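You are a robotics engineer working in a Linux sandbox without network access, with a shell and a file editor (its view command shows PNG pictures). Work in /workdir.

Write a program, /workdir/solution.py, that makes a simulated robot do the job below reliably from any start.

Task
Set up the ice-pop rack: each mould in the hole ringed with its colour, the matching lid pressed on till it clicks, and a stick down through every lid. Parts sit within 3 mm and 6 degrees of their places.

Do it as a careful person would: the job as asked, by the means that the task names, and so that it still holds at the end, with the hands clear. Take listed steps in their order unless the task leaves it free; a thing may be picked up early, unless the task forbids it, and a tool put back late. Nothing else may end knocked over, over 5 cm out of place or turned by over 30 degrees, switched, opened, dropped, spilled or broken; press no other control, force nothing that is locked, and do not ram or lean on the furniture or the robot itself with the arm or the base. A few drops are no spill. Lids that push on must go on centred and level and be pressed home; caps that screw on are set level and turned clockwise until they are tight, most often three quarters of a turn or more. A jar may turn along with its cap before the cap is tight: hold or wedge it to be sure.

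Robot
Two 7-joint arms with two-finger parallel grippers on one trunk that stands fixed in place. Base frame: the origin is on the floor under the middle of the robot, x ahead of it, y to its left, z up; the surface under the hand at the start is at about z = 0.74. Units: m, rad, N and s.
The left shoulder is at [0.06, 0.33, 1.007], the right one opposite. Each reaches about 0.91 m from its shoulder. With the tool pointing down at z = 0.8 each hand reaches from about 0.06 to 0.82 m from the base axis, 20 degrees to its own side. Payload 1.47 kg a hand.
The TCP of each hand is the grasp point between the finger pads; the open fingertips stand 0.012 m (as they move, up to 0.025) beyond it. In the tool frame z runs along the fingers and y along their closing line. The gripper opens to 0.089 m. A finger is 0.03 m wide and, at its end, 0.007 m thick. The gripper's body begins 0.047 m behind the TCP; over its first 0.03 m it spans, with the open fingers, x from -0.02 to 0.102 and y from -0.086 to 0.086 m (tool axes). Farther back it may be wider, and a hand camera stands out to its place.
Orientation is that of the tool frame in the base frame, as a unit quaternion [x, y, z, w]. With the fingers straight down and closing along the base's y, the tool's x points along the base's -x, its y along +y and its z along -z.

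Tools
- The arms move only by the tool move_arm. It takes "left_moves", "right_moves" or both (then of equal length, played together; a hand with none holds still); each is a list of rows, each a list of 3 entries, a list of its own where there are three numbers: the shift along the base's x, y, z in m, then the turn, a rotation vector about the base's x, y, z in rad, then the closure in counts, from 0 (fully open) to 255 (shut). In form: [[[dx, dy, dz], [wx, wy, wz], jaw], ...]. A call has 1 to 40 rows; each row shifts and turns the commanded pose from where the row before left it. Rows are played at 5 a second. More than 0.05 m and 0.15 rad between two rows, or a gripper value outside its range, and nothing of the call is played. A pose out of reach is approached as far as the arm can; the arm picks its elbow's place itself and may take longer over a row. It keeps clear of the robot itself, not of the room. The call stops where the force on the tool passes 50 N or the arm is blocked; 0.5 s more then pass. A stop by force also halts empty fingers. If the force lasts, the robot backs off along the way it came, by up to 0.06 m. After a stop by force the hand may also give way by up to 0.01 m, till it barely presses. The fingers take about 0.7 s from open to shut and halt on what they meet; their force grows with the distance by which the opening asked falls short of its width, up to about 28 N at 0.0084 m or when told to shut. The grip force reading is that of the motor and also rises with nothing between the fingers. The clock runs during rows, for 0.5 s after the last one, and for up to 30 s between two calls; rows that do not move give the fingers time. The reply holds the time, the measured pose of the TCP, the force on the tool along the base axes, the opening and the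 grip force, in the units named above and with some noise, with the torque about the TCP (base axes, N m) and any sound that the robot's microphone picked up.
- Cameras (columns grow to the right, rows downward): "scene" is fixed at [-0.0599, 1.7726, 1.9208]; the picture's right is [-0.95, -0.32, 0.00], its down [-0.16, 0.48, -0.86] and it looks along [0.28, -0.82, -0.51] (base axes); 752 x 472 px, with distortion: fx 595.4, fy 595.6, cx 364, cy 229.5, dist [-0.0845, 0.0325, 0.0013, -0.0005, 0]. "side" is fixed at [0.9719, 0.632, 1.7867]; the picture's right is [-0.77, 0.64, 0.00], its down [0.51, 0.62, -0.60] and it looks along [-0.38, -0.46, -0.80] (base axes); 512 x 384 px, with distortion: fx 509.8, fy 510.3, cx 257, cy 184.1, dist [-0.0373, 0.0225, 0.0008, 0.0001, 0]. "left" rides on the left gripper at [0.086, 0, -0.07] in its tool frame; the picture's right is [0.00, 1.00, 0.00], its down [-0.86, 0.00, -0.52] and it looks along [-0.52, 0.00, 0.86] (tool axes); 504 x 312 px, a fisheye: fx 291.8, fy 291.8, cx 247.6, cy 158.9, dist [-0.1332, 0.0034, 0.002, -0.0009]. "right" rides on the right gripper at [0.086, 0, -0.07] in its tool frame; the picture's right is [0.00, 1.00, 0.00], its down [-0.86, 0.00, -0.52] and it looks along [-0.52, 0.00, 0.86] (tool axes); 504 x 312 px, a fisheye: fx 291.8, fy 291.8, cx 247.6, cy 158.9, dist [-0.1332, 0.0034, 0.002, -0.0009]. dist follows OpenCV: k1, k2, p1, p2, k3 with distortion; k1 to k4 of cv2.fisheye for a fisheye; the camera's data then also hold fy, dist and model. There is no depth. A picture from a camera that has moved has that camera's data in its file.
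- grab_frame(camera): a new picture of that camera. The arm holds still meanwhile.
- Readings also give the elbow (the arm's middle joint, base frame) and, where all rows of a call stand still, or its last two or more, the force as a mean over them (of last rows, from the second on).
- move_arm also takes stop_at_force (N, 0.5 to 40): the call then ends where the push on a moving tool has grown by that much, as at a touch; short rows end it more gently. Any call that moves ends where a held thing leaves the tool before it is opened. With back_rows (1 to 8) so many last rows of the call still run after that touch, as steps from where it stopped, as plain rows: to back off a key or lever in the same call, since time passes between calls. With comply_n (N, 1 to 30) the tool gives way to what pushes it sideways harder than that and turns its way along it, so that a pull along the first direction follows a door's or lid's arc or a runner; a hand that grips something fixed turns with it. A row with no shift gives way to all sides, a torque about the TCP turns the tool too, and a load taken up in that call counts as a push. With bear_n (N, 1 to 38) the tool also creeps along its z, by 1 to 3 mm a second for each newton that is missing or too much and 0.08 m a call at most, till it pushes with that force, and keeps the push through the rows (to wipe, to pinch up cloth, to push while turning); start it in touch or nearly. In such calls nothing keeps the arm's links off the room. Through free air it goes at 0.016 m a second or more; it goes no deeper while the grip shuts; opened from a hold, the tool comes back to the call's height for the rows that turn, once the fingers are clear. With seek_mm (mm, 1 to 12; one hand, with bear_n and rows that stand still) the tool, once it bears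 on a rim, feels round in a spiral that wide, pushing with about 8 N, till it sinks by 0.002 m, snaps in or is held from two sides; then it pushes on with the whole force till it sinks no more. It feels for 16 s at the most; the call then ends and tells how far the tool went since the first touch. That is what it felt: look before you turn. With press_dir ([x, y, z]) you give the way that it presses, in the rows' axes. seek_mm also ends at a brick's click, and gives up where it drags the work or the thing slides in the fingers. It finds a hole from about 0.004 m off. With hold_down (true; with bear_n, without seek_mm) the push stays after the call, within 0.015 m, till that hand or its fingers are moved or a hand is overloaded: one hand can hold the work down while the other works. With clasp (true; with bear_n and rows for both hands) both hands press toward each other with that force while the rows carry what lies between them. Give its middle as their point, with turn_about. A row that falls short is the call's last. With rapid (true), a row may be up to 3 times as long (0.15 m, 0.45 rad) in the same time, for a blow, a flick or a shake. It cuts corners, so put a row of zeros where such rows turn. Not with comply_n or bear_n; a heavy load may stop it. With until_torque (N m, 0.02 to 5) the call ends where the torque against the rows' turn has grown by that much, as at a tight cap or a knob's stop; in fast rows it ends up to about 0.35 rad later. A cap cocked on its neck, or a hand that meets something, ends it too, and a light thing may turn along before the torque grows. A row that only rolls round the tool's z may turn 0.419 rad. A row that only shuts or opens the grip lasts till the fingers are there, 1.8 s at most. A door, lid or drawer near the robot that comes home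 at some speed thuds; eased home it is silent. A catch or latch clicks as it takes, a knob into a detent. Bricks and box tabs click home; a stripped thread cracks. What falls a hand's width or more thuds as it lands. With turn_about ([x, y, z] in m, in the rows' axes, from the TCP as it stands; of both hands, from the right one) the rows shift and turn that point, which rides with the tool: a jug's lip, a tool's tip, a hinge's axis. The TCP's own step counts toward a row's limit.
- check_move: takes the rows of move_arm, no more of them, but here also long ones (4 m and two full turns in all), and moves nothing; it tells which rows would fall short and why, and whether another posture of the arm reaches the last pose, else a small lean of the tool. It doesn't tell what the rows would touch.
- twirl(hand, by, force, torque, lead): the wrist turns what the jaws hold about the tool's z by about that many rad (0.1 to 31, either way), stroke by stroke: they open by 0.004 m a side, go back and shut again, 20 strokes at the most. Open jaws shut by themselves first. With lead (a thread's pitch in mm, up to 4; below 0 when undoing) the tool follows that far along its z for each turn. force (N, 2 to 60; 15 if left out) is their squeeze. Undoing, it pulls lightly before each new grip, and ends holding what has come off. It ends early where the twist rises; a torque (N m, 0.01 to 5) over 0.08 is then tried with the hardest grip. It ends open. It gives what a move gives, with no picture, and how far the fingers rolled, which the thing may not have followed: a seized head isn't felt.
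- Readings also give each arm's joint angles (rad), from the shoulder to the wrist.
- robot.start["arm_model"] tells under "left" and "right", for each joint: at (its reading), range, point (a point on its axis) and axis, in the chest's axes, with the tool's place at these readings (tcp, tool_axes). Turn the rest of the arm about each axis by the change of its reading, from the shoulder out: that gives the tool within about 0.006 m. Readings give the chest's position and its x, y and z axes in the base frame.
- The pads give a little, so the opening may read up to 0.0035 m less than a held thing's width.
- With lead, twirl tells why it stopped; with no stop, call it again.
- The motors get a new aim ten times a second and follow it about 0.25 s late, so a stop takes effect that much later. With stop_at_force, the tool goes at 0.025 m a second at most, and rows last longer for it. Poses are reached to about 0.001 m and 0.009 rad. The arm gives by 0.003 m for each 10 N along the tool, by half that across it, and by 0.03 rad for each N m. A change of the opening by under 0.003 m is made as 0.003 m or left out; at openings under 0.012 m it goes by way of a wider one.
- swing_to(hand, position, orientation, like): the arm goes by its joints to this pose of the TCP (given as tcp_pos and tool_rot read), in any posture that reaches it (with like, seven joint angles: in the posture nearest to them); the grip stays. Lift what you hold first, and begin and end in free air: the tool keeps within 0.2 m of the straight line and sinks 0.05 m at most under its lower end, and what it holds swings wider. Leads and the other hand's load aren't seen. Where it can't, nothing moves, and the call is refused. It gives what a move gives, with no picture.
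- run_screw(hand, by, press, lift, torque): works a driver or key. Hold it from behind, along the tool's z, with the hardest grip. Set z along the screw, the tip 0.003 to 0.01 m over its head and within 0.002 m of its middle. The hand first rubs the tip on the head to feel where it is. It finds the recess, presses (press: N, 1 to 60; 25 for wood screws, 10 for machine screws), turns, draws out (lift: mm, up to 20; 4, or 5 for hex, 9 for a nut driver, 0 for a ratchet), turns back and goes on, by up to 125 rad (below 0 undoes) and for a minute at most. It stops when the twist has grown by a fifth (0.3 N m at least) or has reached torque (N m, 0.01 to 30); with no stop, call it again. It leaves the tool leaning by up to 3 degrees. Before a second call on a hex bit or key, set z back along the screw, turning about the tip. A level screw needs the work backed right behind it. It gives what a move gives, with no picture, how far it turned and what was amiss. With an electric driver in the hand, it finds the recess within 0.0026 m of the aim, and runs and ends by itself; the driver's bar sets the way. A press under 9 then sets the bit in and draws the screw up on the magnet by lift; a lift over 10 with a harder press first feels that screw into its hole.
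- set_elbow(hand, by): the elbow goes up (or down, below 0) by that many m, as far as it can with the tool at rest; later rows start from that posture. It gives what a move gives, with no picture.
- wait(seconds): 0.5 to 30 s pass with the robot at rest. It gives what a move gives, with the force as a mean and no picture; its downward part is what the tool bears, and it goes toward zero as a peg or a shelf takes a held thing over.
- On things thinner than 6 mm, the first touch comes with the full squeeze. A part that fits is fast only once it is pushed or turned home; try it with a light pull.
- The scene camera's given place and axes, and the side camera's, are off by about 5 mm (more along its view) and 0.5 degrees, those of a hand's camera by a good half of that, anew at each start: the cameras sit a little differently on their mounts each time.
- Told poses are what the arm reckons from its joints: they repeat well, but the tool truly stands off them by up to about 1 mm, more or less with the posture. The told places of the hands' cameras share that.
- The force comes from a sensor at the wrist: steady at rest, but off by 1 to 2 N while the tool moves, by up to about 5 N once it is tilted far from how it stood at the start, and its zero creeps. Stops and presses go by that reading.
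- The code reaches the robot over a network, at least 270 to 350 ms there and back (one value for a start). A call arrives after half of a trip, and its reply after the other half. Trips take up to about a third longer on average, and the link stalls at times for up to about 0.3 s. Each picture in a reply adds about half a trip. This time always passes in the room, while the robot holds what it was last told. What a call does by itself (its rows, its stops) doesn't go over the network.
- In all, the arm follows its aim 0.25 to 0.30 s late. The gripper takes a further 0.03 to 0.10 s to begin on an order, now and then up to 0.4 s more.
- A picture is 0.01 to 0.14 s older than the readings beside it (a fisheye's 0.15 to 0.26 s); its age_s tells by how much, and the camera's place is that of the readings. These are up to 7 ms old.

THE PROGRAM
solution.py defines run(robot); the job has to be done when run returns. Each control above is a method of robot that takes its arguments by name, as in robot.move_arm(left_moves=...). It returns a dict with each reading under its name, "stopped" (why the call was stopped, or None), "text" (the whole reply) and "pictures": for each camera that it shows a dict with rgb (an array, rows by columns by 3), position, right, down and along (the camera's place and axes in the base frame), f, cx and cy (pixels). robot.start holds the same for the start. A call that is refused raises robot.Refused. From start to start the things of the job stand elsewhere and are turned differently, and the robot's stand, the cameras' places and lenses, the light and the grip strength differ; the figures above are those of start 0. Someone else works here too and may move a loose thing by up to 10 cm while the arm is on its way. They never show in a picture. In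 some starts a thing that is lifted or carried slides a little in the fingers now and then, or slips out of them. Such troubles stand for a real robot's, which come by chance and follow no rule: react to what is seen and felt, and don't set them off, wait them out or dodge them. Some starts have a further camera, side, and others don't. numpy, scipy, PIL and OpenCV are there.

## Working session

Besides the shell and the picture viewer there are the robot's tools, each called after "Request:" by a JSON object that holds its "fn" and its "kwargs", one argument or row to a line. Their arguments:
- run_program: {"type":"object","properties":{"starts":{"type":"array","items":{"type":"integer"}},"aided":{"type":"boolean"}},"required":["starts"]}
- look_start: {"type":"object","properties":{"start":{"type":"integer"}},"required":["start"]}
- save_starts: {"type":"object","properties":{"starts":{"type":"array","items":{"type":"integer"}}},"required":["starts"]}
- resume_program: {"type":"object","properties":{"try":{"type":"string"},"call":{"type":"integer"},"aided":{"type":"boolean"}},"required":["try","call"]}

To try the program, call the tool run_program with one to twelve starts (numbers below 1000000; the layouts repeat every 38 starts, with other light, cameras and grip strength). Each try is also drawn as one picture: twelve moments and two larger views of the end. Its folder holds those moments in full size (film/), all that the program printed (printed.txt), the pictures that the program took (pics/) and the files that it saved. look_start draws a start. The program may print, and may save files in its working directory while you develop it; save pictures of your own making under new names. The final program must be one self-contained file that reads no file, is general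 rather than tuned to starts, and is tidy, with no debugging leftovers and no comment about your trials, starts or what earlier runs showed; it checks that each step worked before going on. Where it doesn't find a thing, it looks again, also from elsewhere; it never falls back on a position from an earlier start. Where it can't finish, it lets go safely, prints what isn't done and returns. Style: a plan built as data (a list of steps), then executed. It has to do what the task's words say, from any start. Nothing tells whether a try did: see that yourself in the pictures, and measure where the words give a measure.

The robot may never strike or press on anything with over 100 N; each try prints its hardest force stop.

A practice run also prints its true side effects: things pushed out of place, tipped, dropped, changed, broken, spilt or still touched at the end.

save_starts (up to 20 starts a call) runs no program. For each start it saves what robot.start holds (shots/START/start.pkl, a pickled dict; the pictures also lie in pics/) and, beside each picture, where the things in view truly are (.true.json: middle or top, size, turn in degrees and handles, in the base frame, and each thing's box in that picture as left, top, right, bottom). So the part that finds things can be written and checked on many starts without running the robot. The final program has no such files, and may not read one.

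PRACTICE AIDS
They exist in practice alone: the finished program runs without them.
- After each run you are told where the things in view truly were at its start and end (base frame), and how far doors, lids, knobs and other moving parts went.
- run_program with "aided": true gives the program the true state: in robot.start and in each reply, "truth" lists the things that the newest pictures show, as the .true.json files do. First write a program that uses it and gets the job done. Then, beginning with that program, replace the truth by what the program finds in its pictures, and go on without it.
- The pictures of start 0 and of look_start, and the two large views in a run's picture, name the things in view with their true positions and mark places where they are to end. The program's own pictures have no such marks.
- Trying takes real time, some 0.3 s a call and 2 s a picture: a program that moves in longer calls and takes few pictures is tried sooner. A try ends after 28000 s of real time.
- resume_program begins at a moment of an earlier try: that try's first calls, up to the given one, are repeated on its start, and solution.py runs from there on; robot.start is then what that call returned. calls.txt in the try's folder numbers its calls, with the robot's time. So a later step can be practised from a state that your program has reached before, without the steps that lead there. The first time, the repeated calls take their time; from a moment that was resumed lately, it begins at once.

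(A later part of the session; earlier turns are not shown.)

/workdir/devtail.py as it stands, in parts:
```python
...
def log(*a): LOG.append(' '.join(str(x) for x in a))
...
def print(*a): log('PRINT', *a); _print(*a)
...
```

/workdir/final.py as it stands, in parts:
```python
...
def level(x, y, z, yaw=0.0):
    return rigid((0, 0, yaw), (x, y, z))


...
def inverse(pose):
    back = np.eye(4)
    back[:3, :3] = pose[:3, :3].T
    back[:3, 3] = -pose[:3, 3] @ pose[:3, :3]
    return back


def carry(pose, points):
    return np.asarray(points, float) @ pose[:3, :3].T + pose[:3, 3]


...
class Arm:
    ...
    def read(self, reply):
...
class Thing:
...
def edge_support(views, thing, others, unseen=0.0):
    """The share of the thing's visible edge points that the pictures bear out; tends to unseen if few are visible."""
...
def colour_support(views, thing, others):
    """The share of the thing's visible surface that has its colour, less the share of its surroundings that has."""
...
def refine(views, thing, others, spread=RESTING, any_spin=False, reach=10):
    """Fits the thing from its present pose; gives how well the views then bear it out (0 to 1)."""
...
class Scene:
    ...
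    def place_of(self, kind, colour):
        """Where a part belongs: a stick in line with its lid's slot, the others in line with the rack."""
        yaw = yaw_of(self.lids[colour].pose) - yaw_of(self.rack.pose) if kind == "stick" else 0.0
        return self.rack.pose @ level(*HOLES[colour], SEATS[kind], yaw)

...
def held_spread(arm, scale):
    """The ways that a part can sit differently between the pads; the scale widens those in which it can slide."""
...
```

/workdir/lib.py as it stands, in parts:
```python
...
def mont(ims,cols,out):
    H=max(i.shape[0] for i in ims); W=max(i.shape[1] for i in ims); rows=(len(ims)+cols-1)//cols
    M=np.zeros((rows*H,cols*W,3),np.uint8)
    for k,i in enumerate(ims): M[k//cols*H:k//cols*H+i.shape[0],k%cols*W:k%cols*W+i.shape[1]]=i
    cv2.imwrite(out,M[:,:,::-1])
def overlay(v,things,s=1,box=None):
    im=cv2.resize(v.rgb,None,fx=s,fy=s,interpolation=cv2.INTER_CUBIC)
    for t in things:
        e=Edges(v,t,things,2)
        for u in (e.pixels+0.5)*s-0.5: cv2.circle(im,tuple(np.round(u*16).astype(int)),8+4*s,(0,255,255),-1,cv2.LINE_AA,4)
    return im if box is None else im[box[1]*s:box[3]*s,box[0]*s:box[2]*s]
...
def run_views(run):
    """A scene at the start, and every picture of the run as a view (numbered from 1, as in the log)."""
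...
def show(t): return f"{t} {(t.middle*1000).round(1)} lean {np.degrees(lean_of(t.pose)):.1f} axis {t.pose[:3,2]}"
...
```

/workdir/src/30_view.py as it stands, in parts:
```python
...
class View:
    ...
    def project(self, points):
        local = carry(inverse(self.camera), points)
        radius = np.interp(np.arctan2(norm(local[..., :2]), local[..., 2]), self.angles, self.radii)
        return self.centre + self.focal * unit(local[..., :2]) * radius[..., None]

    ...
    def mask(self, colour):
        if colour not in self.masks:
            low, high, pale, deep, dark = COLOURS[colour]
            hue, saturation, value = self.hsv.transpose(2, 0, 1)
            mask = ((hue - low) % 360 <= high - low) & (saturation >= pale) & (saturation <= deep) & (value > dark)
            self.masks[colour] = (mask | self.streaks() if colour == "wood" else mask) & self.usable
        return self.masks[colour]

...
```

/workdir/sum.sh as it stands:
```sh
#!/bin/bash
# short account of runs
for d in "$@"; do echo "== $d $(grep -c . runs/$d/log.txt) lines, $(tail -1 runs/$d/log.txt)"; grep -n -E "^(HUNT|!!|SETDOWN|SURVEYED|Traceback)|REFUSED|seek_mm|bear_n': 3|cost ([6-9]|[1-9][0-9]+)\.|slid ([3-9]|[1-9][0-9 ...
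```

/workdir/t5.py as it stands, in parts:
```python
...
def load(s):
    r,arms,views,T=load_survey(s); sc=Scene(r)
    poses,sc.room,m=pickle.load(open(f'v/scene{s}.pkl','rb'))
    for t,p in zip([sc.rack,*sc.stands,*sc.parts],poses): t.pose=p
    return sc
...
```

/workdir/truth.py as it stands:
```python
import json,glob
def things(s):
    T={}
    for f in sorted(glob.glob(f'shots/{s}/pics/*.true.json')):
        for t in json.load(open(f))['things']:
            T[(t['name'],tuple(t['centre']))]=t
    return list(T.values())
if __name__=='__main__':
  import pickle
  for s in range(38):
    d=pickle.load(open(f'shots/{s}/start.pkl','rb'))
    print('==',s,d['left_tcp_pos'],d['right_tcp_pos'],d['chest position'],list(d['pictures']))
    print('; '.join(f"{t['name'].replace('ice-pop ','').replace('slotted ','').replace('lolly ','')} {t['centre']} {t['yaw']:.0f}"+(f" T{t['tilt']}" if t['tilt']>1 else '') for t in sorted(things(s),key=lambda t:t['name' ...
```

```bash
cd /workdir && N=40 W=190 ./sum.sh 014_start3 014_start4 014_start5; grep -n -A4 "^LOOKINTO" runs/014_start[345]/log.txt | grep refine | cut -c1-190
```

```text
== 014_start3 740 lines, cpu 100.266460494
50:SURVEYED missing [] seated 0 cpu 63
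175:!! SETBACK the white mould is not where it was
211:HUNT white mould
219:SURVEYED missing [] seated 4 cpu 84
298:  #175 t424.3 move r n8 {'bear_n': 10, 'seek_mm': 4} p[612.6  25.9 838.9] F[-0.4, 3.2, 6.8] w53.6 q7 -6 el1.17   ['the right tool went since the first touch: [0.0001, -0.0018, -0.0008]']
334:  #201 t491.4 move l n8 {'bear_n': 10, 'seek_mm': 4} p[530.   22.9 841. ] F[8.9, 1.4, 8.0] w53.6 q7 11 el1.23   ['the left tool went since the first touch: [-0.0033, 0.0003, 0.0003]']
368:  #225 t555.7 move r n8 {'bear_n': 10, 'seek_mm': 4} p[450.8  18.4 841.6] F[5.3, 6.1, 6.9] w53.6 q7 2 el1.26   ['the right tool went since the first touch: [-0.0008, -0.0021, -0.0001]']
528:    load wood stick slid 5.2 [533.   22.6 898.7] yaw 6.7 lean 1.0 | err [-0.   0.6 -4.3] yaw -0.3 truetilt 1
666:!! SETBACK the wood stick does not sit at its place
700:HUNT wood stick
706:SURVEYED missing [] seated 18 cpu 98
738:SURVEYED missing [] seated 18 cpu 101
== 014_start4 825 lines, cpu 143.15552768999999
50:SURVEYED missing [] seated 0 cpu 64
196:!! SETBACK the purple mould is not where it was
232:HUNT red lid
241:HUNT purple mould
248:SURVEYED missing [] seated 5 cpu 107
399:  #243 t595.5 move r n8 {'bear_n': 10, 'seek_mm': 4} p[378.5   8.4 841.1] F[0.0, 6.0, 6.1] w53.6 q7 9 el1.28   ['the right tool went since the first touch: [-0.0004, -0.0019, 0.0]']
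529:    load wood stick slid 3.9 [455.9 -71.3 899.5] yaw -0.1 lean 1.1 | err [-2.1  0.7 -2.5] yaw -0.1 truetilt 1
540:!! SETBACK the wood stick does not sit at its place
576:HUNT wood stick
581:SURVEYED missing [] seated 14 cpu 117
603:    load wood stick slid 3.9 [537.4 -72.4 900.5] yaw -0.4 lean 0.5 | err [-1.6  0.6 -3.5] yaw -0.4 truetilt 1
622:!! SETBACK the wood stick does not sit at its place
659:HUNT wood stick
664:SURVEYED missing [] seated 15 cpu 121
711:!! SETBACK the wood stick slipped out of the fingers
750:HUNT wood stick
767:SURVEYED missing [] seated 16 cpu 140
768:PICK wood stick [499.5 140.  742.3] yaw -92.8 lean 90.0 by right lean -45>+45 w 0.01 skim cost 10.2 to white
789:!! SETBACK the left arm does not get there
790:Traceback (most recent call last):
== 014_start5 787 lines, cpu 117.70637233400001
49:SURVEYED missing [] seated 0 cpu 61
152:    load orange mould slid 15.0 [ 578.2 -136.2  855.7] yaw 26.4 lean 13.3 | err [-2.8  2.8  4.7] yaw 86.4 truetilt 1
170:    load orange mould slid 8.5 [ 577.8 -134.2  848.5] yaw 26.2 lean 6.7 | err [-5.2  5.8  3.5] yaw 87.2 truetilt 12
175:!! SETBACK the orange mould does not go into its place
177:SETDOWN orange mould
184:    load orange mould slid 9.6 [ 408.6 -217.5  800. ] yaw -0.1 lean 1.3 | err [-3.4 10.5 -6. ] yaw 86.9 truetilt 19
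226:HUNT orange mould
234:SURVEYED missing [] seated 3 cpu 83
270:!! SETBACK the white mould is not where it was
306:HUNT white mould
314:SURVEYED missing [] seated 4 cpu 105
392:  #227 t541.4 move r n8 {'bear_n': 10, 'seek_mm': 4} p[ 660.6 -142.6  841.3] F[-0.3, -0.6, 1.4] w53.7 q7 80 el1.19 STOP stopped in row 8 (right hand): it sank and bears again, or is held
681:    load wood stick slid 3.2 [ 580.2 -135.3  902.6] yaw 85.9 lean 1.2 | err [-0.8  0.7  0.6] yaw -1.1 truetilt 1
713:    load wood stick slid 4.2 [586.6 -56.6 898.7] yaw 85.6 lean 1.2 | err [ 0.6  1.4 -4.3] yaw -0.4 truetilt 1
785:SURVEYED missing [] seated 18 cpu 118
runs/014_start3/log.txt-505-    refine wood stick 0.35 (e 0.62) [611.7  26.7 810.4] yaw -174.5 lean 0.6 moved [-0.6  0.4  0.6] | err [-0.3  0.7  0.4] yaw 0.5 truetilt 1
runs/014_start3/log.txt-540-    refine wood stick 0.49 (e 0.59) [532.9  22.4 811.7] yaw 1.6 lean 2.6 moved [ 1.  -1.1  1.9] | err [-0.1 -0.6  1.7] yaw -4.4 truetilt 0
runs/014_start3/log.txt-570-    refine wood stick 0.43 (e 0.66) [452.6  19.5 809.7] yaw -177.8 lean 1.8 moved [0.7 0.  0.4] | err [ 0.6 -0.5 -0.3] yaw -1.8 truetilt 1
runs/014_start3/log.txt-601-    refine wood stick 0.45 (e 0.62) [614.5 -53.  808.9] yaw 5.3 lean 2.0 moved [-0.5 -0.4 -1.1] | err [-1.5 -0.  -1.1] yaw 1.3 truetilt 1
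runs/014_start3/log.txt-631-    refine wood stick 0.48 (e 0.55) [535.1 -56.2 810.4] yaw 0.8 lean 1.8 moved [-0.5  0.3  0.7] | err [0.1 0.8 0.4] yaw 1.8 truetilt 1
runs/014_start3/log.txt-665-    refine wood stick 0.19 (e 0.52) [455.4 -60.6 809.3] yaw -175.3 lean 0.5 moved [-0.8 -0.2 -0.9] | err [ 0.4 -0.6 -0.7] yaw 1.7 truetilt 2
runs/014_start3/log.txt-696-    refine wood stick 0.26 (e 0.63) [450.5  19.9 811.4] yaw -175.1 lean 1.6 moved [-1.8 -0.1  1.4] | err [-1.5 -0.1  1.4] yaw 0.9 truetilt 1
runs/014_start3/log.txt-697-    refine wood stick 0.46 (e 0.84) [616.5 -52.8 810.6] yaw 3.5 lean 0.8 moved [0.9 0.2 0.4] | err [0.5 0.2 0.6] yaw -0.5 truetilt 1
runs/014_start3/log.txt-705-    refine wood stick 0.44 (e 0.66) [454.8 -59.  810.3] yaw -176.5 lean 1.8 moved [-0.9  0.9  0.3] | err [-0.2  1.   0.3] yaw 0.5 truetilt 2
runs/014_start3/log.txt-734-    refine wood stick 0.43 (e 0.61) [450.8  19.4 810.3] yaw -167.4 lean 0.2 moved [-1.4 -0.6  0.7] | err [-1.2 -0.6  0.3] yaw 8.6 truetilt 1
runs/014_start3/log.txt-735-    refine wood stick 0.46 (e 0.81) [616.1 -52.6 810.4] yaw 2.0 lean 1.3 moved [0.5 0.3 0.7] | err [0.1 0.4 0.4] yaw -2.0 truetilt 1
runs/014_start4/log.txt-508-    refine wood stick 0.30 (e 0.62) [377.4 -69.3 811. ] yaw -177.4 lean 1.4 moved [0.8 1.4 1.9] | err [-0.6  1.7  1. ] yaw 2.6 truetilt 1
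runs/014_start4/log.txt-539-    refine wood stick 0.13 (e 0.48) [457.2 -70.4 808.2] yaw 3.8 lean 1.9 moved [ 0.5  0.9 -2. ] | err [-0.8  0.6 -1.8] yaw 4.8 truetilt 1
runs/014_start4/log.txt-570-    refine wood stick 0.35 (e 0.62) [376.7 -69.5 811.2] yaw -175.3 lean 1.4 moved [-0.4  0.7  0.9] | err [-1.3  1.5  1.2] yaw 4.7 truetilt 1
runs/014_start4/log.txt-580-    refine wood stick 0.51 (e 0.66) [458.3 -71.4 810.3] yaw 4.6 lean 1.1 moved [ 1.2 -0.3  0. ] | err [ 0.3 -0.4  0.3] yaw 5.6 truetilt 1
runs/014_start4/log.txt-621-    refine wood stick 0.04 (e 0.47) [535.9 -73.  807.7] yaw -2.5 lean 2.5 moved [-0.8 -0.5 -0.4] | err [-1.1 -0.  -2.3] yaw -2.5 truetilt 1
runs/014_start4/log.txt-663-    refine wood stick 0.39 (e 0.68) [536.6 -71.3 811.4] yaw 4.6 lean 0.6 moved [-0.6  0.6  2.1] | err [-0.4  1.7  1.4] yaw 4.6 truetilt 1
runs/014_start4/log.txt-698-    refine wood stick 0.44 (e 0.61) [377.5   9.6 811.5] yaw 175.8 lean 1.7 moved [-0.7  0.3  1.6] | err [-0.5 -0.4  1.5] yaw -4.2 truetilt 1
runs/014_start4/log.txt-740-    refine wood stick 0.35 (e 0.66) [376.3 -69.7 810.9] yaw -174.1 lean 1.9 moved [-0.8  0.8  1. ] | err [-1.7  1.3  0.9] yaw 5.9 truetilt 1
runs/014_start4/log.txt-741-    refine wood stick 0.35 (e 0.71) [456.9 -71.3 808.2] yaw 2.6 lean 1.1 moved [-0.2 -0.  -1.5] | err [-1.1  0.7 -1.8] yaw 3.6 truetilt 1
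runs/014_start4/log.txt-746-    refine wood stick 0.38 (e 0.62) [536.8 -71.9 810.7] yaw 5.3 lean 1.1 moved [-0.3  0.2  1.2] | err [-0.2  1.1  0.7] yaw 5.3 truetilt 1
runs/014_start4/log.txt-747-    refine wood stick 0.29 (e 0.79) [377.    9.8 807.7] yaw 178.8 lean 1.5 moved [-1.   0.2 -2.1] | err [-1.  -0.2 -2.3] yaw -1.2 truetilt 1
runs/014_start4/log.txt-754-    refine wood stick 0.00 (e 0.27) [456.9   8.5 811.3] yaw 179.7 lean 2.4 moved [-1.  -0.3  1.7] | err [78.9 -1.5  1.3] yaw -0.3 truetilt 1
runs/014_start4/log.txt-758-    refine wood stick 0.00 (e 0.14) [539.1   6.7 808.6] yaw -3.4 lean 2.5 moved [ 1.1 -1.2 -0.7] | err [ 2.1 79.7 -1.4] yaw -3.4 truetilt 1
runs/014_start5/log.txt-597-    refine wood stick 0.28 (e 0.66) [ 661.1 -143.6  810.5] yaw -92.7 lean 1.5 moved [ 0.9 -0.2  0.6] | err [1.1 0.4 0.5] yaw 2.3 truetilt 1
runs/014_start5/log.txt-627-    refine wood stick 0.38 (e 0.58) [667.1 -63.8 811.5] yaw 86.4 lean 0.7 moved [ 1.2 -0.2  1.6] | err [1.1 0.2 1.5] yaw 2.4 truetilt 1
runs/014_start5/log.txt-659-    refine wood stick 0.44 (e 0.63) [672.6  18.  808.2] yaw 78.6 lean 2.2 moved [ 0.3  1.1 -0.8] | err [-0.4  1.  -1.8] yaw -8.4 truetilt 1
runs/014_start5/log.txt-691-    refine wood stick 0.46 (e 0.62) [ 580.8 -137.3  809.4] yaw 79.8 lean 0.7 moved [ 0.5  0.3 -0.3] | err [-0.2  0.7 -0.6] yaw -8.2 truetilt 1
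runs/014_start5/log.txt-725-    refine wood stick 0.48 (e 0.55) [585.2 -56.6 810.2] yaw 82.5 lean 1.4 moved [-1.   0.6 -0. ] | err [-0.8  1.4  0.2] yaw -3.5 truetilt 1
runs/014_start5/log.txt-756-    refine wood stick 0.43 (e 0.62) [592.4  23.5 810.5] yaw 79.4 lean 0.9 moved [0.3 1.1 0.3] | err [-0.6  1.5  0.5] yaw -6.6 truetilt 1
```

```bash
cd /workdir && grep -n "STOP" runs/014_start3/log.txt | grep -v "changed by as much" | cut -c1-420; sed -n 612,622p runs/014_start4/log.txt | cut -c1-150; sed -n 768,789p runs/014_start4/log.txt | cut -c1-330;  sed -n 137,186p runs/014_start5/log.txt | cut -c1-170
```

```text
305:  #182 t437.1 move r n5  p[611.4  26.8 885.7] F[0.1, -0.6, -0.1] w40.3 q7 -7 el1.18 STOP stopped in row 3 (right hand): the held thing left the tool; the commanded pose is now the measured one  
341:  #208 t504.4 move l n5  p[531.7  24.1 889.6] F[-0.5, 0.6, -0.3] w40.3 q7 8 el1.24 STOP stopped in row 3 (left hand): the held thing left the tool; the commanded pose is now the measured one  
374:  #231 t566.4 move r n8 {'bear_n': 20} p[453.6  21.3 851.1] F[-1.3, 0.0, 2.8] w41.2 q7 2 el1.26 STOP stopped in row 5 (right hand): the force on the tool passed its limit at 50 N (the readings are from after the stop); the commanded pose is now the measured one HEARD snap ['stops so far: 1, the hardest at 50 N']
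406:  #253 t608.7 move r n5  p[613.8 -50.  898. ] F[0.1, -0.1, 0.0] w40.9 q7 -100 el1.19 STOP stopped in row 3 (right hand): the held thing left the tool; the commanded pose is now the measured one  ['stops so far: 1, the hardest at 50 N']
437:  #274 t646.5 move r n5  p[535.4 -56.  887.8] F[0.4, -0.5, 0.4] w41.2 q7 -13 el1.26 STOP stopped in row 3 (right hand): the held thing left the tool; the commanded pose is now the measured one  ['stops so far: 1, the hardest at 50 N']
470:  #297 t691.4 move l n5  p[463.8 -67.5 896.5] F[-0.9, 0.3, 0.2] w40.3 q7 17 el1.26 STOP stopped in row 3 (left hand): the held thing left the tool; the commanded pose is now the measured one  ['stops so far: 1, the hardest at 50 N']
  #381 t887.5 move r n3  p[536.8 -72.5 956.8] F[-0.2, 0.7, -0.3] w2.0 q7 33 el1.28   
  #382 t888.9 move r n3  p[536.2 -72.4 956.4] F[0.1, 0.6, 0.0] w2.0 q7 33 el1.28   
  #383 t894.3 move r n23 {'stop_at_force': 2.5} p[536.3 -71.7 873.1] F[0.1, 0.7, 0.0] w2.0 q7 35 el1.26   
  #384 t895.9 move r n3  p[536.2 -71.8 873.1] F[0.1, 0.7, -0.1] w20.0 q7 35 el1.26   
  #385 t897.7 move r n5  p[535.6 -72.  947.5] F[-0.2, 0.5, 0.1] w20.0 q7 33 el1.28   
LOOKINTO
  #386 t901.8 move l n16  p[ 380.4  519.8 1050.8] F[-0.2, -0.6, -0.5] w88.7 q7 74 el1.29   
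  #387 t905.4 move r n12  p[ 565.4 -100.6  925.5] F[0.2, 0.6, 0.1] w88.7 q7 74 el1.27   
  #388 look right pic97
    refine wood stick 0.04 (e 0.47) [535.9 -73.  807.7] yaw -2.5 lean 2.5 moved [-0.8 -0.5 -0.4] | err [-1.1 -0.  -2.3] yaw -2.5 truetilt 1
!! SETBACK the wood stick does not sit at its place
PICK wood stick [499.5 140.  742.3] yaw -92.8 lean 90.0 by right lean -45>+45 w 0.01 skim cost 10.2 to white
  #478 t1144.8 move l n17  p[ 379.7  520.1 1049.5] F[-0.4, -0.8, -0.2] w88.7 q7 -70 el1.29   
  #479 t1150.7 move r n22  p[444.  142.5 925.2] F[-0.4, 0.6, -0.1] w20.3 q7 37 el1.10   
  #480 t1153.2 set_ r n0 {'by': 0.1776452753654083} p[443.6 142.8 926.1] F[-0.3, 0.8, 0.2] w20.3 q7 98 el1.26   
  #481 t1155.0 move r n5  p[444.5 142.4 844. ] F[-0.3, 0.7, 0.0] w20.3 q7 106 el1.23   
  #482 look right pic129
    refine wood stick 0.78 (e 0.83) [498.5 139.3 742.9] yaw -92.9 lean 90.0 moved [-0.9 -0.8  0.6] | err [-1.5  0.3  1.9] yaw 0.1 truetilt 90
  #483 t1157.0 move r n4  p[443.3 142.  800.4] F[-0.3, 0.8, 0.0] w20.3 q7 111 el1.21   
  #484 look right pic130
    refine wood stick 0.75 (e 0.83) [498.7 139.4 742.9] yaw -92.9 lean 90.0 moved [ 0.1  0.1 -0. ] | err [-1.3  0.4  1.9] yaw 0.1 truetilt 90
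  #485 t1159.8 move r n7 {'stop_at_force': 3.0} p[444.2 142.1 775.2] F[-0.4, 0.8, 0.1] w20.3 q7 113 el1.19   
  #486 t1162.5 move r n14 {'stop_at_force': 2.0} p[444.  141.9 768.2] F[-0.4, 0.6, 0.4] w20.3 q7 114 el1.19 STOP stopped in row 9 (right hand): the force on the tool changed by as much as was asked; the commanded pose now lies on the row's line, as far along as the tool got  
  #487 t1164.4 move r n3  p[444.  141.9 768.2] F[-0.4, 0.5, 0.3] w10.1 q7 114 el1.19   
  #488 t1166.0 move r n4  p[443.6 142.  800.2] F[-0.6, 0.5, 0.1] w10.1 q7 110 el1.21   
PUT wood stick
  #489 t1172.0 move r n26  p[456.2  33.9 996.9] F[-0.5, 0.6, -0.2] w10.1 q7 -52 el1.14   
  #490 t1173.5 move r n3  p[458.4  36.7 970.1] F[-0.6, 0.7, -0.1] w10.1 q7 -50 el1.14   
WATCH
  #491 t1177.7 move l n30  p[ 310.9  256.3 1060.6] F[0.0, -1.3, -0.6] w88.7 q7 -130 el1.18   
  #492 t1178.8 move l n13  p[ 311.1  256.6 1060.8] F[0.0, -1.0, -0.9] w88.7 q7 -130 el1.18   
  #493 t1179.8 move l n13  p[ 311.1  256.6 1060.8] F[0.0, -1.0, -0.8] w88.7 q7 -130 el1.18   
!! SETBACK the left arm does not get there
  #75 look left pic21
    refine orange mould 0.62 (e 0.87) [779.1   7.6 776.5] yaw 45.7 lean 0.5 moved [-0.3  0.3 -0.6] | err [ 0.1  0.6 -0.5] yaw 85.7 truetilt 0
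  #76 t187.4 move l n4  p[776.2   9.5 853.5] F[0.2, 0.0, 0.1] w62.4 q7 9 el1.12   ['head pan, tilt: [-0.182, 0.876]']
  #77 look left pic22
    refine orange mould 0.72 (e 0.89) [779.    7.8 776. ] yaw 45.7 lean 0.6 moved [-0.1  0.3 -0.5] | err [-0.   0.8 -1. ] yaw 85.7 truetilt 0
  #78 t190.3 move l n7 {'stop_at_force': 4.0} p[775.5   9.1 822.6] F[0.5, -0.1, 0.1] w62.4 q7 11 el1.11   ['head pan, tilt: [-0.182, 0.876]']
  #79 t192.5 move l n3  p[776.    8.9 822.5] F[0.0, -0.2, 0.3] w46.8 q7 11 el1.11   ['head pan, tilt: [-0.182, 0.876]']
  #80 t194.6 move l n6  p[776.1   9.3 895.3] F[0.6, 0.0, 0.2] w46.8 q7 10 el1.14   ['head pan, tilt: [-0.182, 0.876]']
PUT orange mould
  #81 t198.1 move l n13  p[ 578.4 -135.6  969.1] F[0.5, 0.3, -0.4] w46.8 q7 9 el1.23   ['head pan, tilt: [-0.182, 0.876]']
  #82 t199.9 move l n5  p[ 578.5 -135.6  896.1] F[0.2, -0.1, -0.2] w46.8 q7 14 el1.21   ['head pan, tilt: [-0.182, 0.876]']
  #83 look left pic23
    track grey rack True e 0.85 moved [-0.1  0.   0.2] | err [0.  0.  0.1] yaw -0.1 truetilt 0
    refine orange mould 0.49 (e 0.60) [ 578.2 -136.2  855.6] yaw 26.4 lean 13.2 moved [-2.1  1.3  6.1] | err [-2.8  2.8  4.6] yaw 86.4 truetilt 1
    refine orange mould 0.55 (e 0.67) [ 578.2 -136.2  855.7] yaw 26.4 lean 13.3 moved [0.1 0.1 0.1] | err [-2.8  2.8  4.7] yaw 86.4 truetilt 1
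    load orange mould slid 15.0 [ 578.2 -136.2  855.7] yaw 26.4 lean 13.3 | err [-2.8  2.8  4.7] yaw 86.4 truetilt 1
  #84 t202.1 move l n4  p[ 575.5 -128.9  889.8] F[0.2, 0.3, -0.1] w46.8 q7 25 el1.22   ['head pan, tilt: [-0.182, 0.876]']
  #85 t203.6 move l n3  p[ 574.4 -129.9  881.2] F[0.2, 0.0, 0.0] w46.8 q7 26 el1.22   ['head pan, tilt: [-0.182, 0.876]']
  #86 t204.9 move l n12 {'stop_at_force': 4.0} p[ 574.5 -129.6  878.6] F[0.0, 0.1, 0.9] w46.8 q7 26 el1.22 STOP stopped in row 3 (left hand): the force on the tool change
  #87 t206.4 move l n3  p[ 574.1 -129.9  889.2] F[0.2, 0.2, -0.1] w46.8 q7 25 el1.22   ['head pan, tilt: [-0.182, 0.876]']
  #88 look left pic24
    track grey rack True e 0.74 moved [ 0.1  0.7 -0.3] | err [ 0.1  0.7 -0.2] yaw 0.0 truetilt 0
    refine orange mould 0.52 (e 0.64) [ 579.8 -137.4  849.4] yaw 25.9 lean 0.3 moved [-0.1 -0.  -0.6] | err [-3.2  3.6  3.4] yaw 86.9 truetilt 12
    refine orange mould 0.52 (e 0.64) [ 579.8 -137.4  849.5] yaw 25.9 lean 0.3 moved [ 0.  -0.   0.1] | err [-3.2  3.6  3.5] yaw 86.9 truetilt 12
    load orange mould slid 0.1 [ 580.  -137.3  849.9] yaw 25.9 lean 0.2 | err [-3.   3.7  3.9] yaw 86.9 truetilt 12
  #89 t208.5 move l n3  p[ 575.  -129.1  881.4] F[0.3, 0.1, -0.1] w46.8 q7 26 el1.22   ['head pan, tilt: [-0.182, 0.876]']
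  #90 t210.0 move l n3  p[ 574.9 -129.2  881.4] F[0.3, 0.1, -0.2] w46.8 q7 26 el1.22   ['head pan, tilt: [-0.182, 0.876]']
  #91 t211.4 move l n13 {'stop_at_force': 4.0} p[ 574.7 -129.4  878.9] F[-0.2, 0.3, 0.4] w46.8 q7 26 el1.22 STOP stopped in row 2 (left hand): the force on the tool chang
  #92 t212.8 move l n3  p[ 574.7 -129.5  888.6] F[0.3, -0.3, -0.2] w46.8 q7 25 el1.22   ['head pan, tilt: [-0.182, 0.876]']
  #93 look left pic25
    track grey rack True e 0.73 moved [ 0.2 -0.4 -0.7] | err [ 0.3  0.3 -0.9] yaw -0.1 truetilt 0
    refine orange mould 0.47 (e 0.55) [ 577.8 -133.9  848.3] yaw 26.1 lean 7.0 moved [-2.7  3.  -1. ] | err [-5.2  6.1  3.3] yaw 87.1 truetilt 12
    refine orange mould 0.52 (e 0.62) [ 577.8 -134.2  848.5] yaw 26.2 lean 6.7 moved [-0.1 -0.3  0.2] | err [-5.2  5.8  3.5] yaw 87.2 truetilt 12
    load orange mould slid 8.5 [ 577.8 -134.2  848.5] yaw 26.2 lean 6.7 | err [-5.2  5.8  3.5] yaw 87.2 truetilt 12
  #94 t214.9 move l n3  p[ 575.2 -128.8  889. ] F[0.2, 0.1, -0.1] w46.8 q7 34 el1.23   ['head pan, tilt: [-0.182, 0.876]']
  #95 t216.4 move l n3  p[ 574.7 -128.7  880.4] F[0.2, 0.2, -0.1] w46.8 q7 35 el1.22   ['head pan, tilt: [-0.182, 0.876]']
  #96 t217.7 move l n12 {'stop_at_force': 4.0} p[ 574.2 -128.2  878.3] F[0.1, 0.1, 0.2] w46.8 q7 35 el1.22 STOP stopped in row 2 (left hand): the force on the tool change
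  #97 t219.2 move l n3  p[ 575.1 -129.4  888.4] F[0.3, 0.2, -0.2] w46.8 q7 34 el1.22   ['head pan, tilt: [-0.182, 0.876]']
!! SETBACK the orange mould does not go into its place
PRINT orange mould: the orange mould does not go into its place; looking again
SETDOWN orange mould
  #98 t223.9 move l n11  p[ 408.1 -209.8  961.4] F[-0.1, -0.1, -0.3] w46.8 q7 7 el1.25   ['head pan, tilt: [-0.182, 0.876]']
  #99 t226.3 set_ l n0 {'by': 0.0433910882766435} p[ 408.3 -209.9  961.6] F[0.0, 0.0, -0.4] w46.8 q7 -57 el1.27   ['head pan, tilt: [-0.182, 0.876]']
  #100 t228.4 move l n6  p[ 407.7 -209.9  847.8] F[0.0, -0.1, -0.2] w46.8 q7 -66 el1.21   ['head pan, tilt: [-0.182, 0.876]']
  #101 look left pic26
    refine orange mould 0.28 (e 0.60) [ 408.1 -214.8  800.9] yaw -0.1 lean 3.7 moved [-1.2  5.3 -7.7] | err [-3.9 13.2 -5.1] yaw 86.9 truetilt 19
    refine orange mould 0.26 (e 0.57) [ 408.6 -217.5  800. ] yaw -0.1 lean 1.3 moved [ 0.5 -2.7 -0.8] | err [-3.4 10.5 -6. ] yaw 86.9 truetilt 19
    load orange mould slid 9.6 [ 408.6 -217.5  800. ] yaw -0.1 lean 1.3 | err [-3.4 10.5 -6. ] yaw 86.9 truetilt 19
  #102 t230.5 move l n3  p[ 408.8 -213.1  856.4] F[0.0, -0.3, -0.2] w46.8 q7 -65 el1.22   ['head pan, tilt: [-0.182, 0.876]']
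  #103 t231.9 move l n3  p[ 408.9 -213.6  857. ] F[0.1, 0.0, -0.3] w46.8 q7 -65 el1.22   ['head pan, tilt: [-0.182, 0.876]']
```

```bash
cd /workdir && sed -n 362,378p runs/014_start3/log.txt | cut -c1-200; cat > t14.py <<'EOF'
from lib import *
st,rec=pickle.load(open('runs/014_start4/rec.pkl','rb'))
for n in (490,491): print(rec[n][2]['text'])
def state(run,key,sc):
    S=pickle.load(open(f'runs/{run}/states.pkl','rb'))[key]
    things=[sc.rack,*sc.stands,*sc.parts]
    for t,p in zip(things,S['poses']): t.pose=p
    sc.seated={things[i]:c for i,c in S['seated']}; sc.room=S['room']
    for a,(m,g,p,j) in zip(sc.arms,S['arms']): a.mount=m
ims=[]
for run,pic,key in (('014_start4',97,('stick','red')),('014_start4',None,('stick','yellow')),('014_start3',None,('stick','purple'))):
    sc,first,views=run_views(run); state(run,key,sc)
    L=open(f'runs/{run}/log.txt').read().split('\n')
    i=[i for i,l in enumerate(L) if l.startswith(f'PRINT {key[1]} stick: the wood stick does not sit')][0]
    pic=int(L[i-3].split('pic')[1]); v=views[pic]
    g=Thing('stick','wood',sc.place_of('stick',key[1]))
    p=v.project(carry(g.pose,(0,0,0.095))); x,y=int(p[0]),int(p[1]); b=(x-45,y-45,x+45,y+45)
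    print(run,pic,edge_support([v],g,sc.things()),colour_support([v],g,sc.things()),v.hsv[y,x])
    ims+=[overlay(v,[],4,b),overlay(v,[g,sc.lids[key[1]]],4,b),np.dstack([cv2.resize(v.mask('wood').astype(np.uint8)*255,None,fx=4,fy=4,interpolation=0)[b[1]*4:b[3]*4,b[0]*4:b[2]*4]]*3)]
mont(ims,3,'v/a.png')
EOF
python t14.py | cut -c1-400
```

```text
    track grey rack True e 0.83 moved [ 0.5  0.3 -0.5] | err [ 0.3 -0.4 -0.2] yaw 0.6 truetilt 0
    refine red lid 0.73 (e 0.80) [452.6  20.2 847.4] yaw -177.0 lean 0.8 moved [ 0.6  0.4 -0.2] | err [0.6 0.2 0.4] yaw 0.0 truetilt 1
    refine red lid 0.75 (e 0.82) [452.6  20.3 847.4] yaw -177.0 lean 0.9 moved [0. 0. 0.] | err [0.6 0.3 0.4] yaw -0.0 truetilt 1
    load red lid slid 0.9 [452.5  20.2 847.4] yaw -177.4 lean 0.4 | err [0.5 0.2 0.4] yaw -0.4 truetilt 1
  #223 t536.0 move r n3  p[451.3  20.  851.4] F[0.1, -0.3, -0.1] w53.9 q7 3 el1.26   
  #224 t537.9 move r n8 {'stop_at_force': 3.0} p[451.6  20.  847.4] F[0.5, 0.0, 1.1] w53.9 q7 4 el1.26 STOP stopped in row 5 (right hand): the force on the tool changed by as much as was asked; the co
  #225 t555.7 move r n8 {'bear_n': 10, 'seek_mm': 4} p[450.8  18.4 841.6] F[5.3, 6.1, 6.9] w53.6 q7 2 el1.26   ['the right tool went since the first touch: [-0.0008, -0.0021, -0.0001]']
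  #226 t557.8 move r n3  p[450.8  18.4 841.8] F[0.2, -0.3, 0.0] w67.6 q7 2 el1.26   
  #227 t559.2 move r n3  p[448.4  15.4 855.4] F[0.3, -0.3, -0.1] w67.6 q7 1 el1.27   
  #228 t560.7 move r n3  p[451.9  19.5 861.4] F[0.3, -0.4, 0.3] w67.6 q7 1 el1.27   
  #229 t562.7 move r n3  p[451.8  19.5 861.4] F[0.0, 0.0, 0.1] w40.9 q7 1 el1.27   
  #230 t564.6 move r n7 {'stop_at_force': 3.0} p[452.5  19.6 852.4] F[0.0, -0.2, 0.7] w40.9 q7 2 el1.26 STOP stopped in row 6 (right hand): the force on the tool changed by as much as was asked; the c
  #231 t566.4 move r n8 {'bear_n': 20} p[453.6  21.3 851.1] F[-1.3, 0.0, 2.8] w41.2 q7 2 el1.26 STOP stopped in row 5 (right hand): the force on the tool passed its limit at 50 N (the readings are fro
  #232 t568.2 move r n5  p[454.1  21.3 925.8] F[0.2, -0.2, 0.2] w41.2 q7 -1 el1.28   ['stops so far: 1, the hardest at 50 N']
  #233 look right pic56
    track grey rack True e 0.90 moved [-0.1  0.2  0.6] | err [ 0.2 -0.2  0.5] yaw 0.6 truetilt 0
    refine red lid 0.77 (e 0.82) [453.5  21.2 826.2] yaw -176.2 lean 0.7 moved [1.5 1.3 1.4] | err [0.5 1.2 2.2] yaw -0.2 truetilt 0
t: 1177.7
left_tcp_pos: [0.3109, 0.2563, 1.0606]
left_tool_rot: [-0.467, 0.873, -0.098, 0.104]
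left_force: [0.0, -1.3, -0.6]
left_ft_torque: [0.16, -0.04, 0.07]
left_gripper_width: 0.0887
left_grip_force: 0.0
left_joint angles: [-0.271, -1.11, 0.318, 2.595, 0.387, 1.365, -2.274]
left_elbow: [-0.167, 0.2502, 1.1821]
left hand out of reach, approached as far as the arm can: row 17 (row 17: the arm would meet the other arm; short by 0.012 m and 0.087 rad)
right_tcp_pos: [0.4585, 0.0366, 0.9703]
right_tool_rot: [0.655, 0.651, -0.272, 0.27]
right_force: [-0.5, 0.6, -0.3]
right_ft_torque: [-0.07, -0.06, 0.05]
right_gripper_width: 0.0101
right_grip_force: 27.9
right_joint angles: [-1.955, -0.941, 2.604, 0.812, -0.145, 2.028, -0.869]
right_elbow: [0.1831, -0.0959, 1.1431]
left joints allow a turn about the tool's z of: [2.793, -1.047]
chest position: [0.0002, -0.0001, 1.0069]
chest axes: [[1.0, 0.0, 0.0], [0.0, 1.0, 0.0001], [0.0, -0.0001, 1.0]]
t: 1178.8
left_tcp_pos: [0.3111, 0.2566, 1.0608]
left_tool_rot: [-0.468, 0.872, -0.097, 0.104]
left_force: [0.0, -1.0, -0.9]
left_ft_torque: [0.13, -0.05, 0.06]
left_gripper_width: 0.0887
left_grip_force: 0.1
left_joint angles: [-0.272, -1.108, 0.316, 2.595, 0.387, 1.365, -2.272]
left_elbow: [-0.167, 0.2502, 1.1821]
left hand out of reach, approached as far as the arm can: row 1 (row 1: the arm would meet the other arm; short by 0.018 m and 0.122 rad)
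right_tcp_pos: [0.4585, 0.0366, 0.9702]
right_tool_rot: [0.655, 0.651, -0.272, 0.27]
right_force: [-0.5, 0.7, -0.2]
right_ft_torque: [-0.07, -0.07, 0.06]
right_gripper_width: 0.0101
right_grip_force: 27.6
right_joint angles: [-1.955, -0.941, 2.604, 0.812, -0.145, 2.028, -0.869]
right_elbow: [0.1831, -0.0959, 1.1431]
left joints allow a turn about the tool's z of: [2.793, -1.047]
chest position: [0.0002, -0.0001, 1.0069]
chest axes: [[1.0, 0.0, 0.0], [0.0, 1.0, 0.0], [0.0, 0.0, 1.0]]
014_start4 97 0.5517241379310345 0.11173184357541899 [23.34  0.62  0.31]
014_start4 80 0.2413793103448276 0.17318435754189945 [37.81  0.71  0.37]
014_start3 98 0.1724137931034483 0.35428571428571426 [30.49  0.42  0.29]
```

View /workdir/v/a.png

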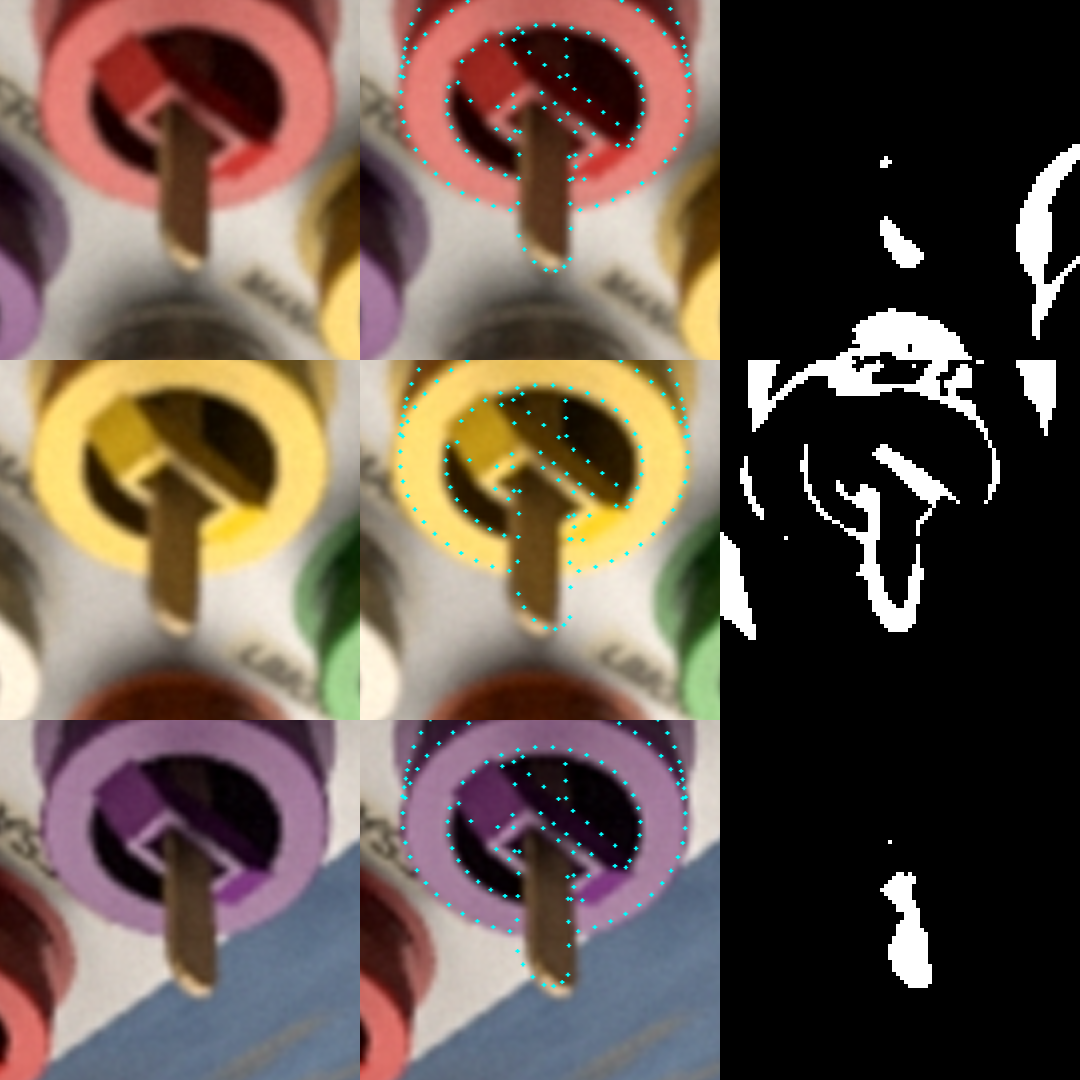

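```bash
cd /workdir && cat >> lib.py <<'EOF'
def state(run,key,sc):
    S=pickle.load(open(f'/workdir/runs/{run}/states.pkl','rb'))[key]
    things=[sc.rack,*sc.stands,*sc.parts]
    for t,p in zip(things,S['poses']): t.pose=p
    sc.seated={things[i]:c for i,c in S['seated']}; sc.room=S['room']
    for a,(m,g,p,j) in zip(sc.arms,S['arms']): a.mount=m
EOF
cat > t14.py <<'EOF'
from lib import *
run='014_start5'
sc,first,views=run_views(run); state(run,('mould','orange'),sc)
part=sc.moulds['orange']; ims=[]
for pic,T in ((23,None),(24,None)):
    v=views[pic]; arm=v.arm; arm.pose=v.tool; arm.load=part
    if pic==23:
        part.pose=level(0.581,-0.139,0.851-0.037); hold=inverse(v.tool)@part.pose
    part.pose=exp=v.tool@hold
    O=sc.things()
    p=v.project(part.middle); x,y=int(p[0]),int(p[1]); b=(x-100,max(y-90,0),x+100,min(y+110,312))
    ims+=[overlay(v,[],2,b)]
    s=refine([v],part,O,held_spread(arm,1)); print('narrow',s,edge_support([v],part,O),show(part)); ims+=[overlay(v,[part],2,b)]
    part.pose=exp
    s=refine([v],part,O,held_spread(arm,10),reach=24); s=refine([v],part,O,held_spread(arm,4)); print('wide',s,edge_support([v],part,O),show(part)); ims+=[overlay(v,[part],2,b)]
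mont(ims,3,'v/a.png')
EOF
python t14.py | cut -c1-400
```

```text
narrow 0.5780327868852458 0.7166666666666667 orange mould [ 580.4 -138.5  850.3] lean 0.5 axis [0.01 0.   1.  ]
wide 0.6603799711975185 0.8050847457627118 orange mould [ 580.5 -138.2  849. ] lean 0.8 axis [-0.01 -0.    1.  ]
narrow 0.6381440961396746 0.8050847457627118 orange mould [ 583.2 -140.4  845. ] lean 13.5 axis [-0.16  0.17  0.97]
wide 0.6622355156751967 0.8305084745762712 orange mould [ 583.1 -140.3  844.1] lean 13.5 axis [-0.16  0.17  0.97]
```

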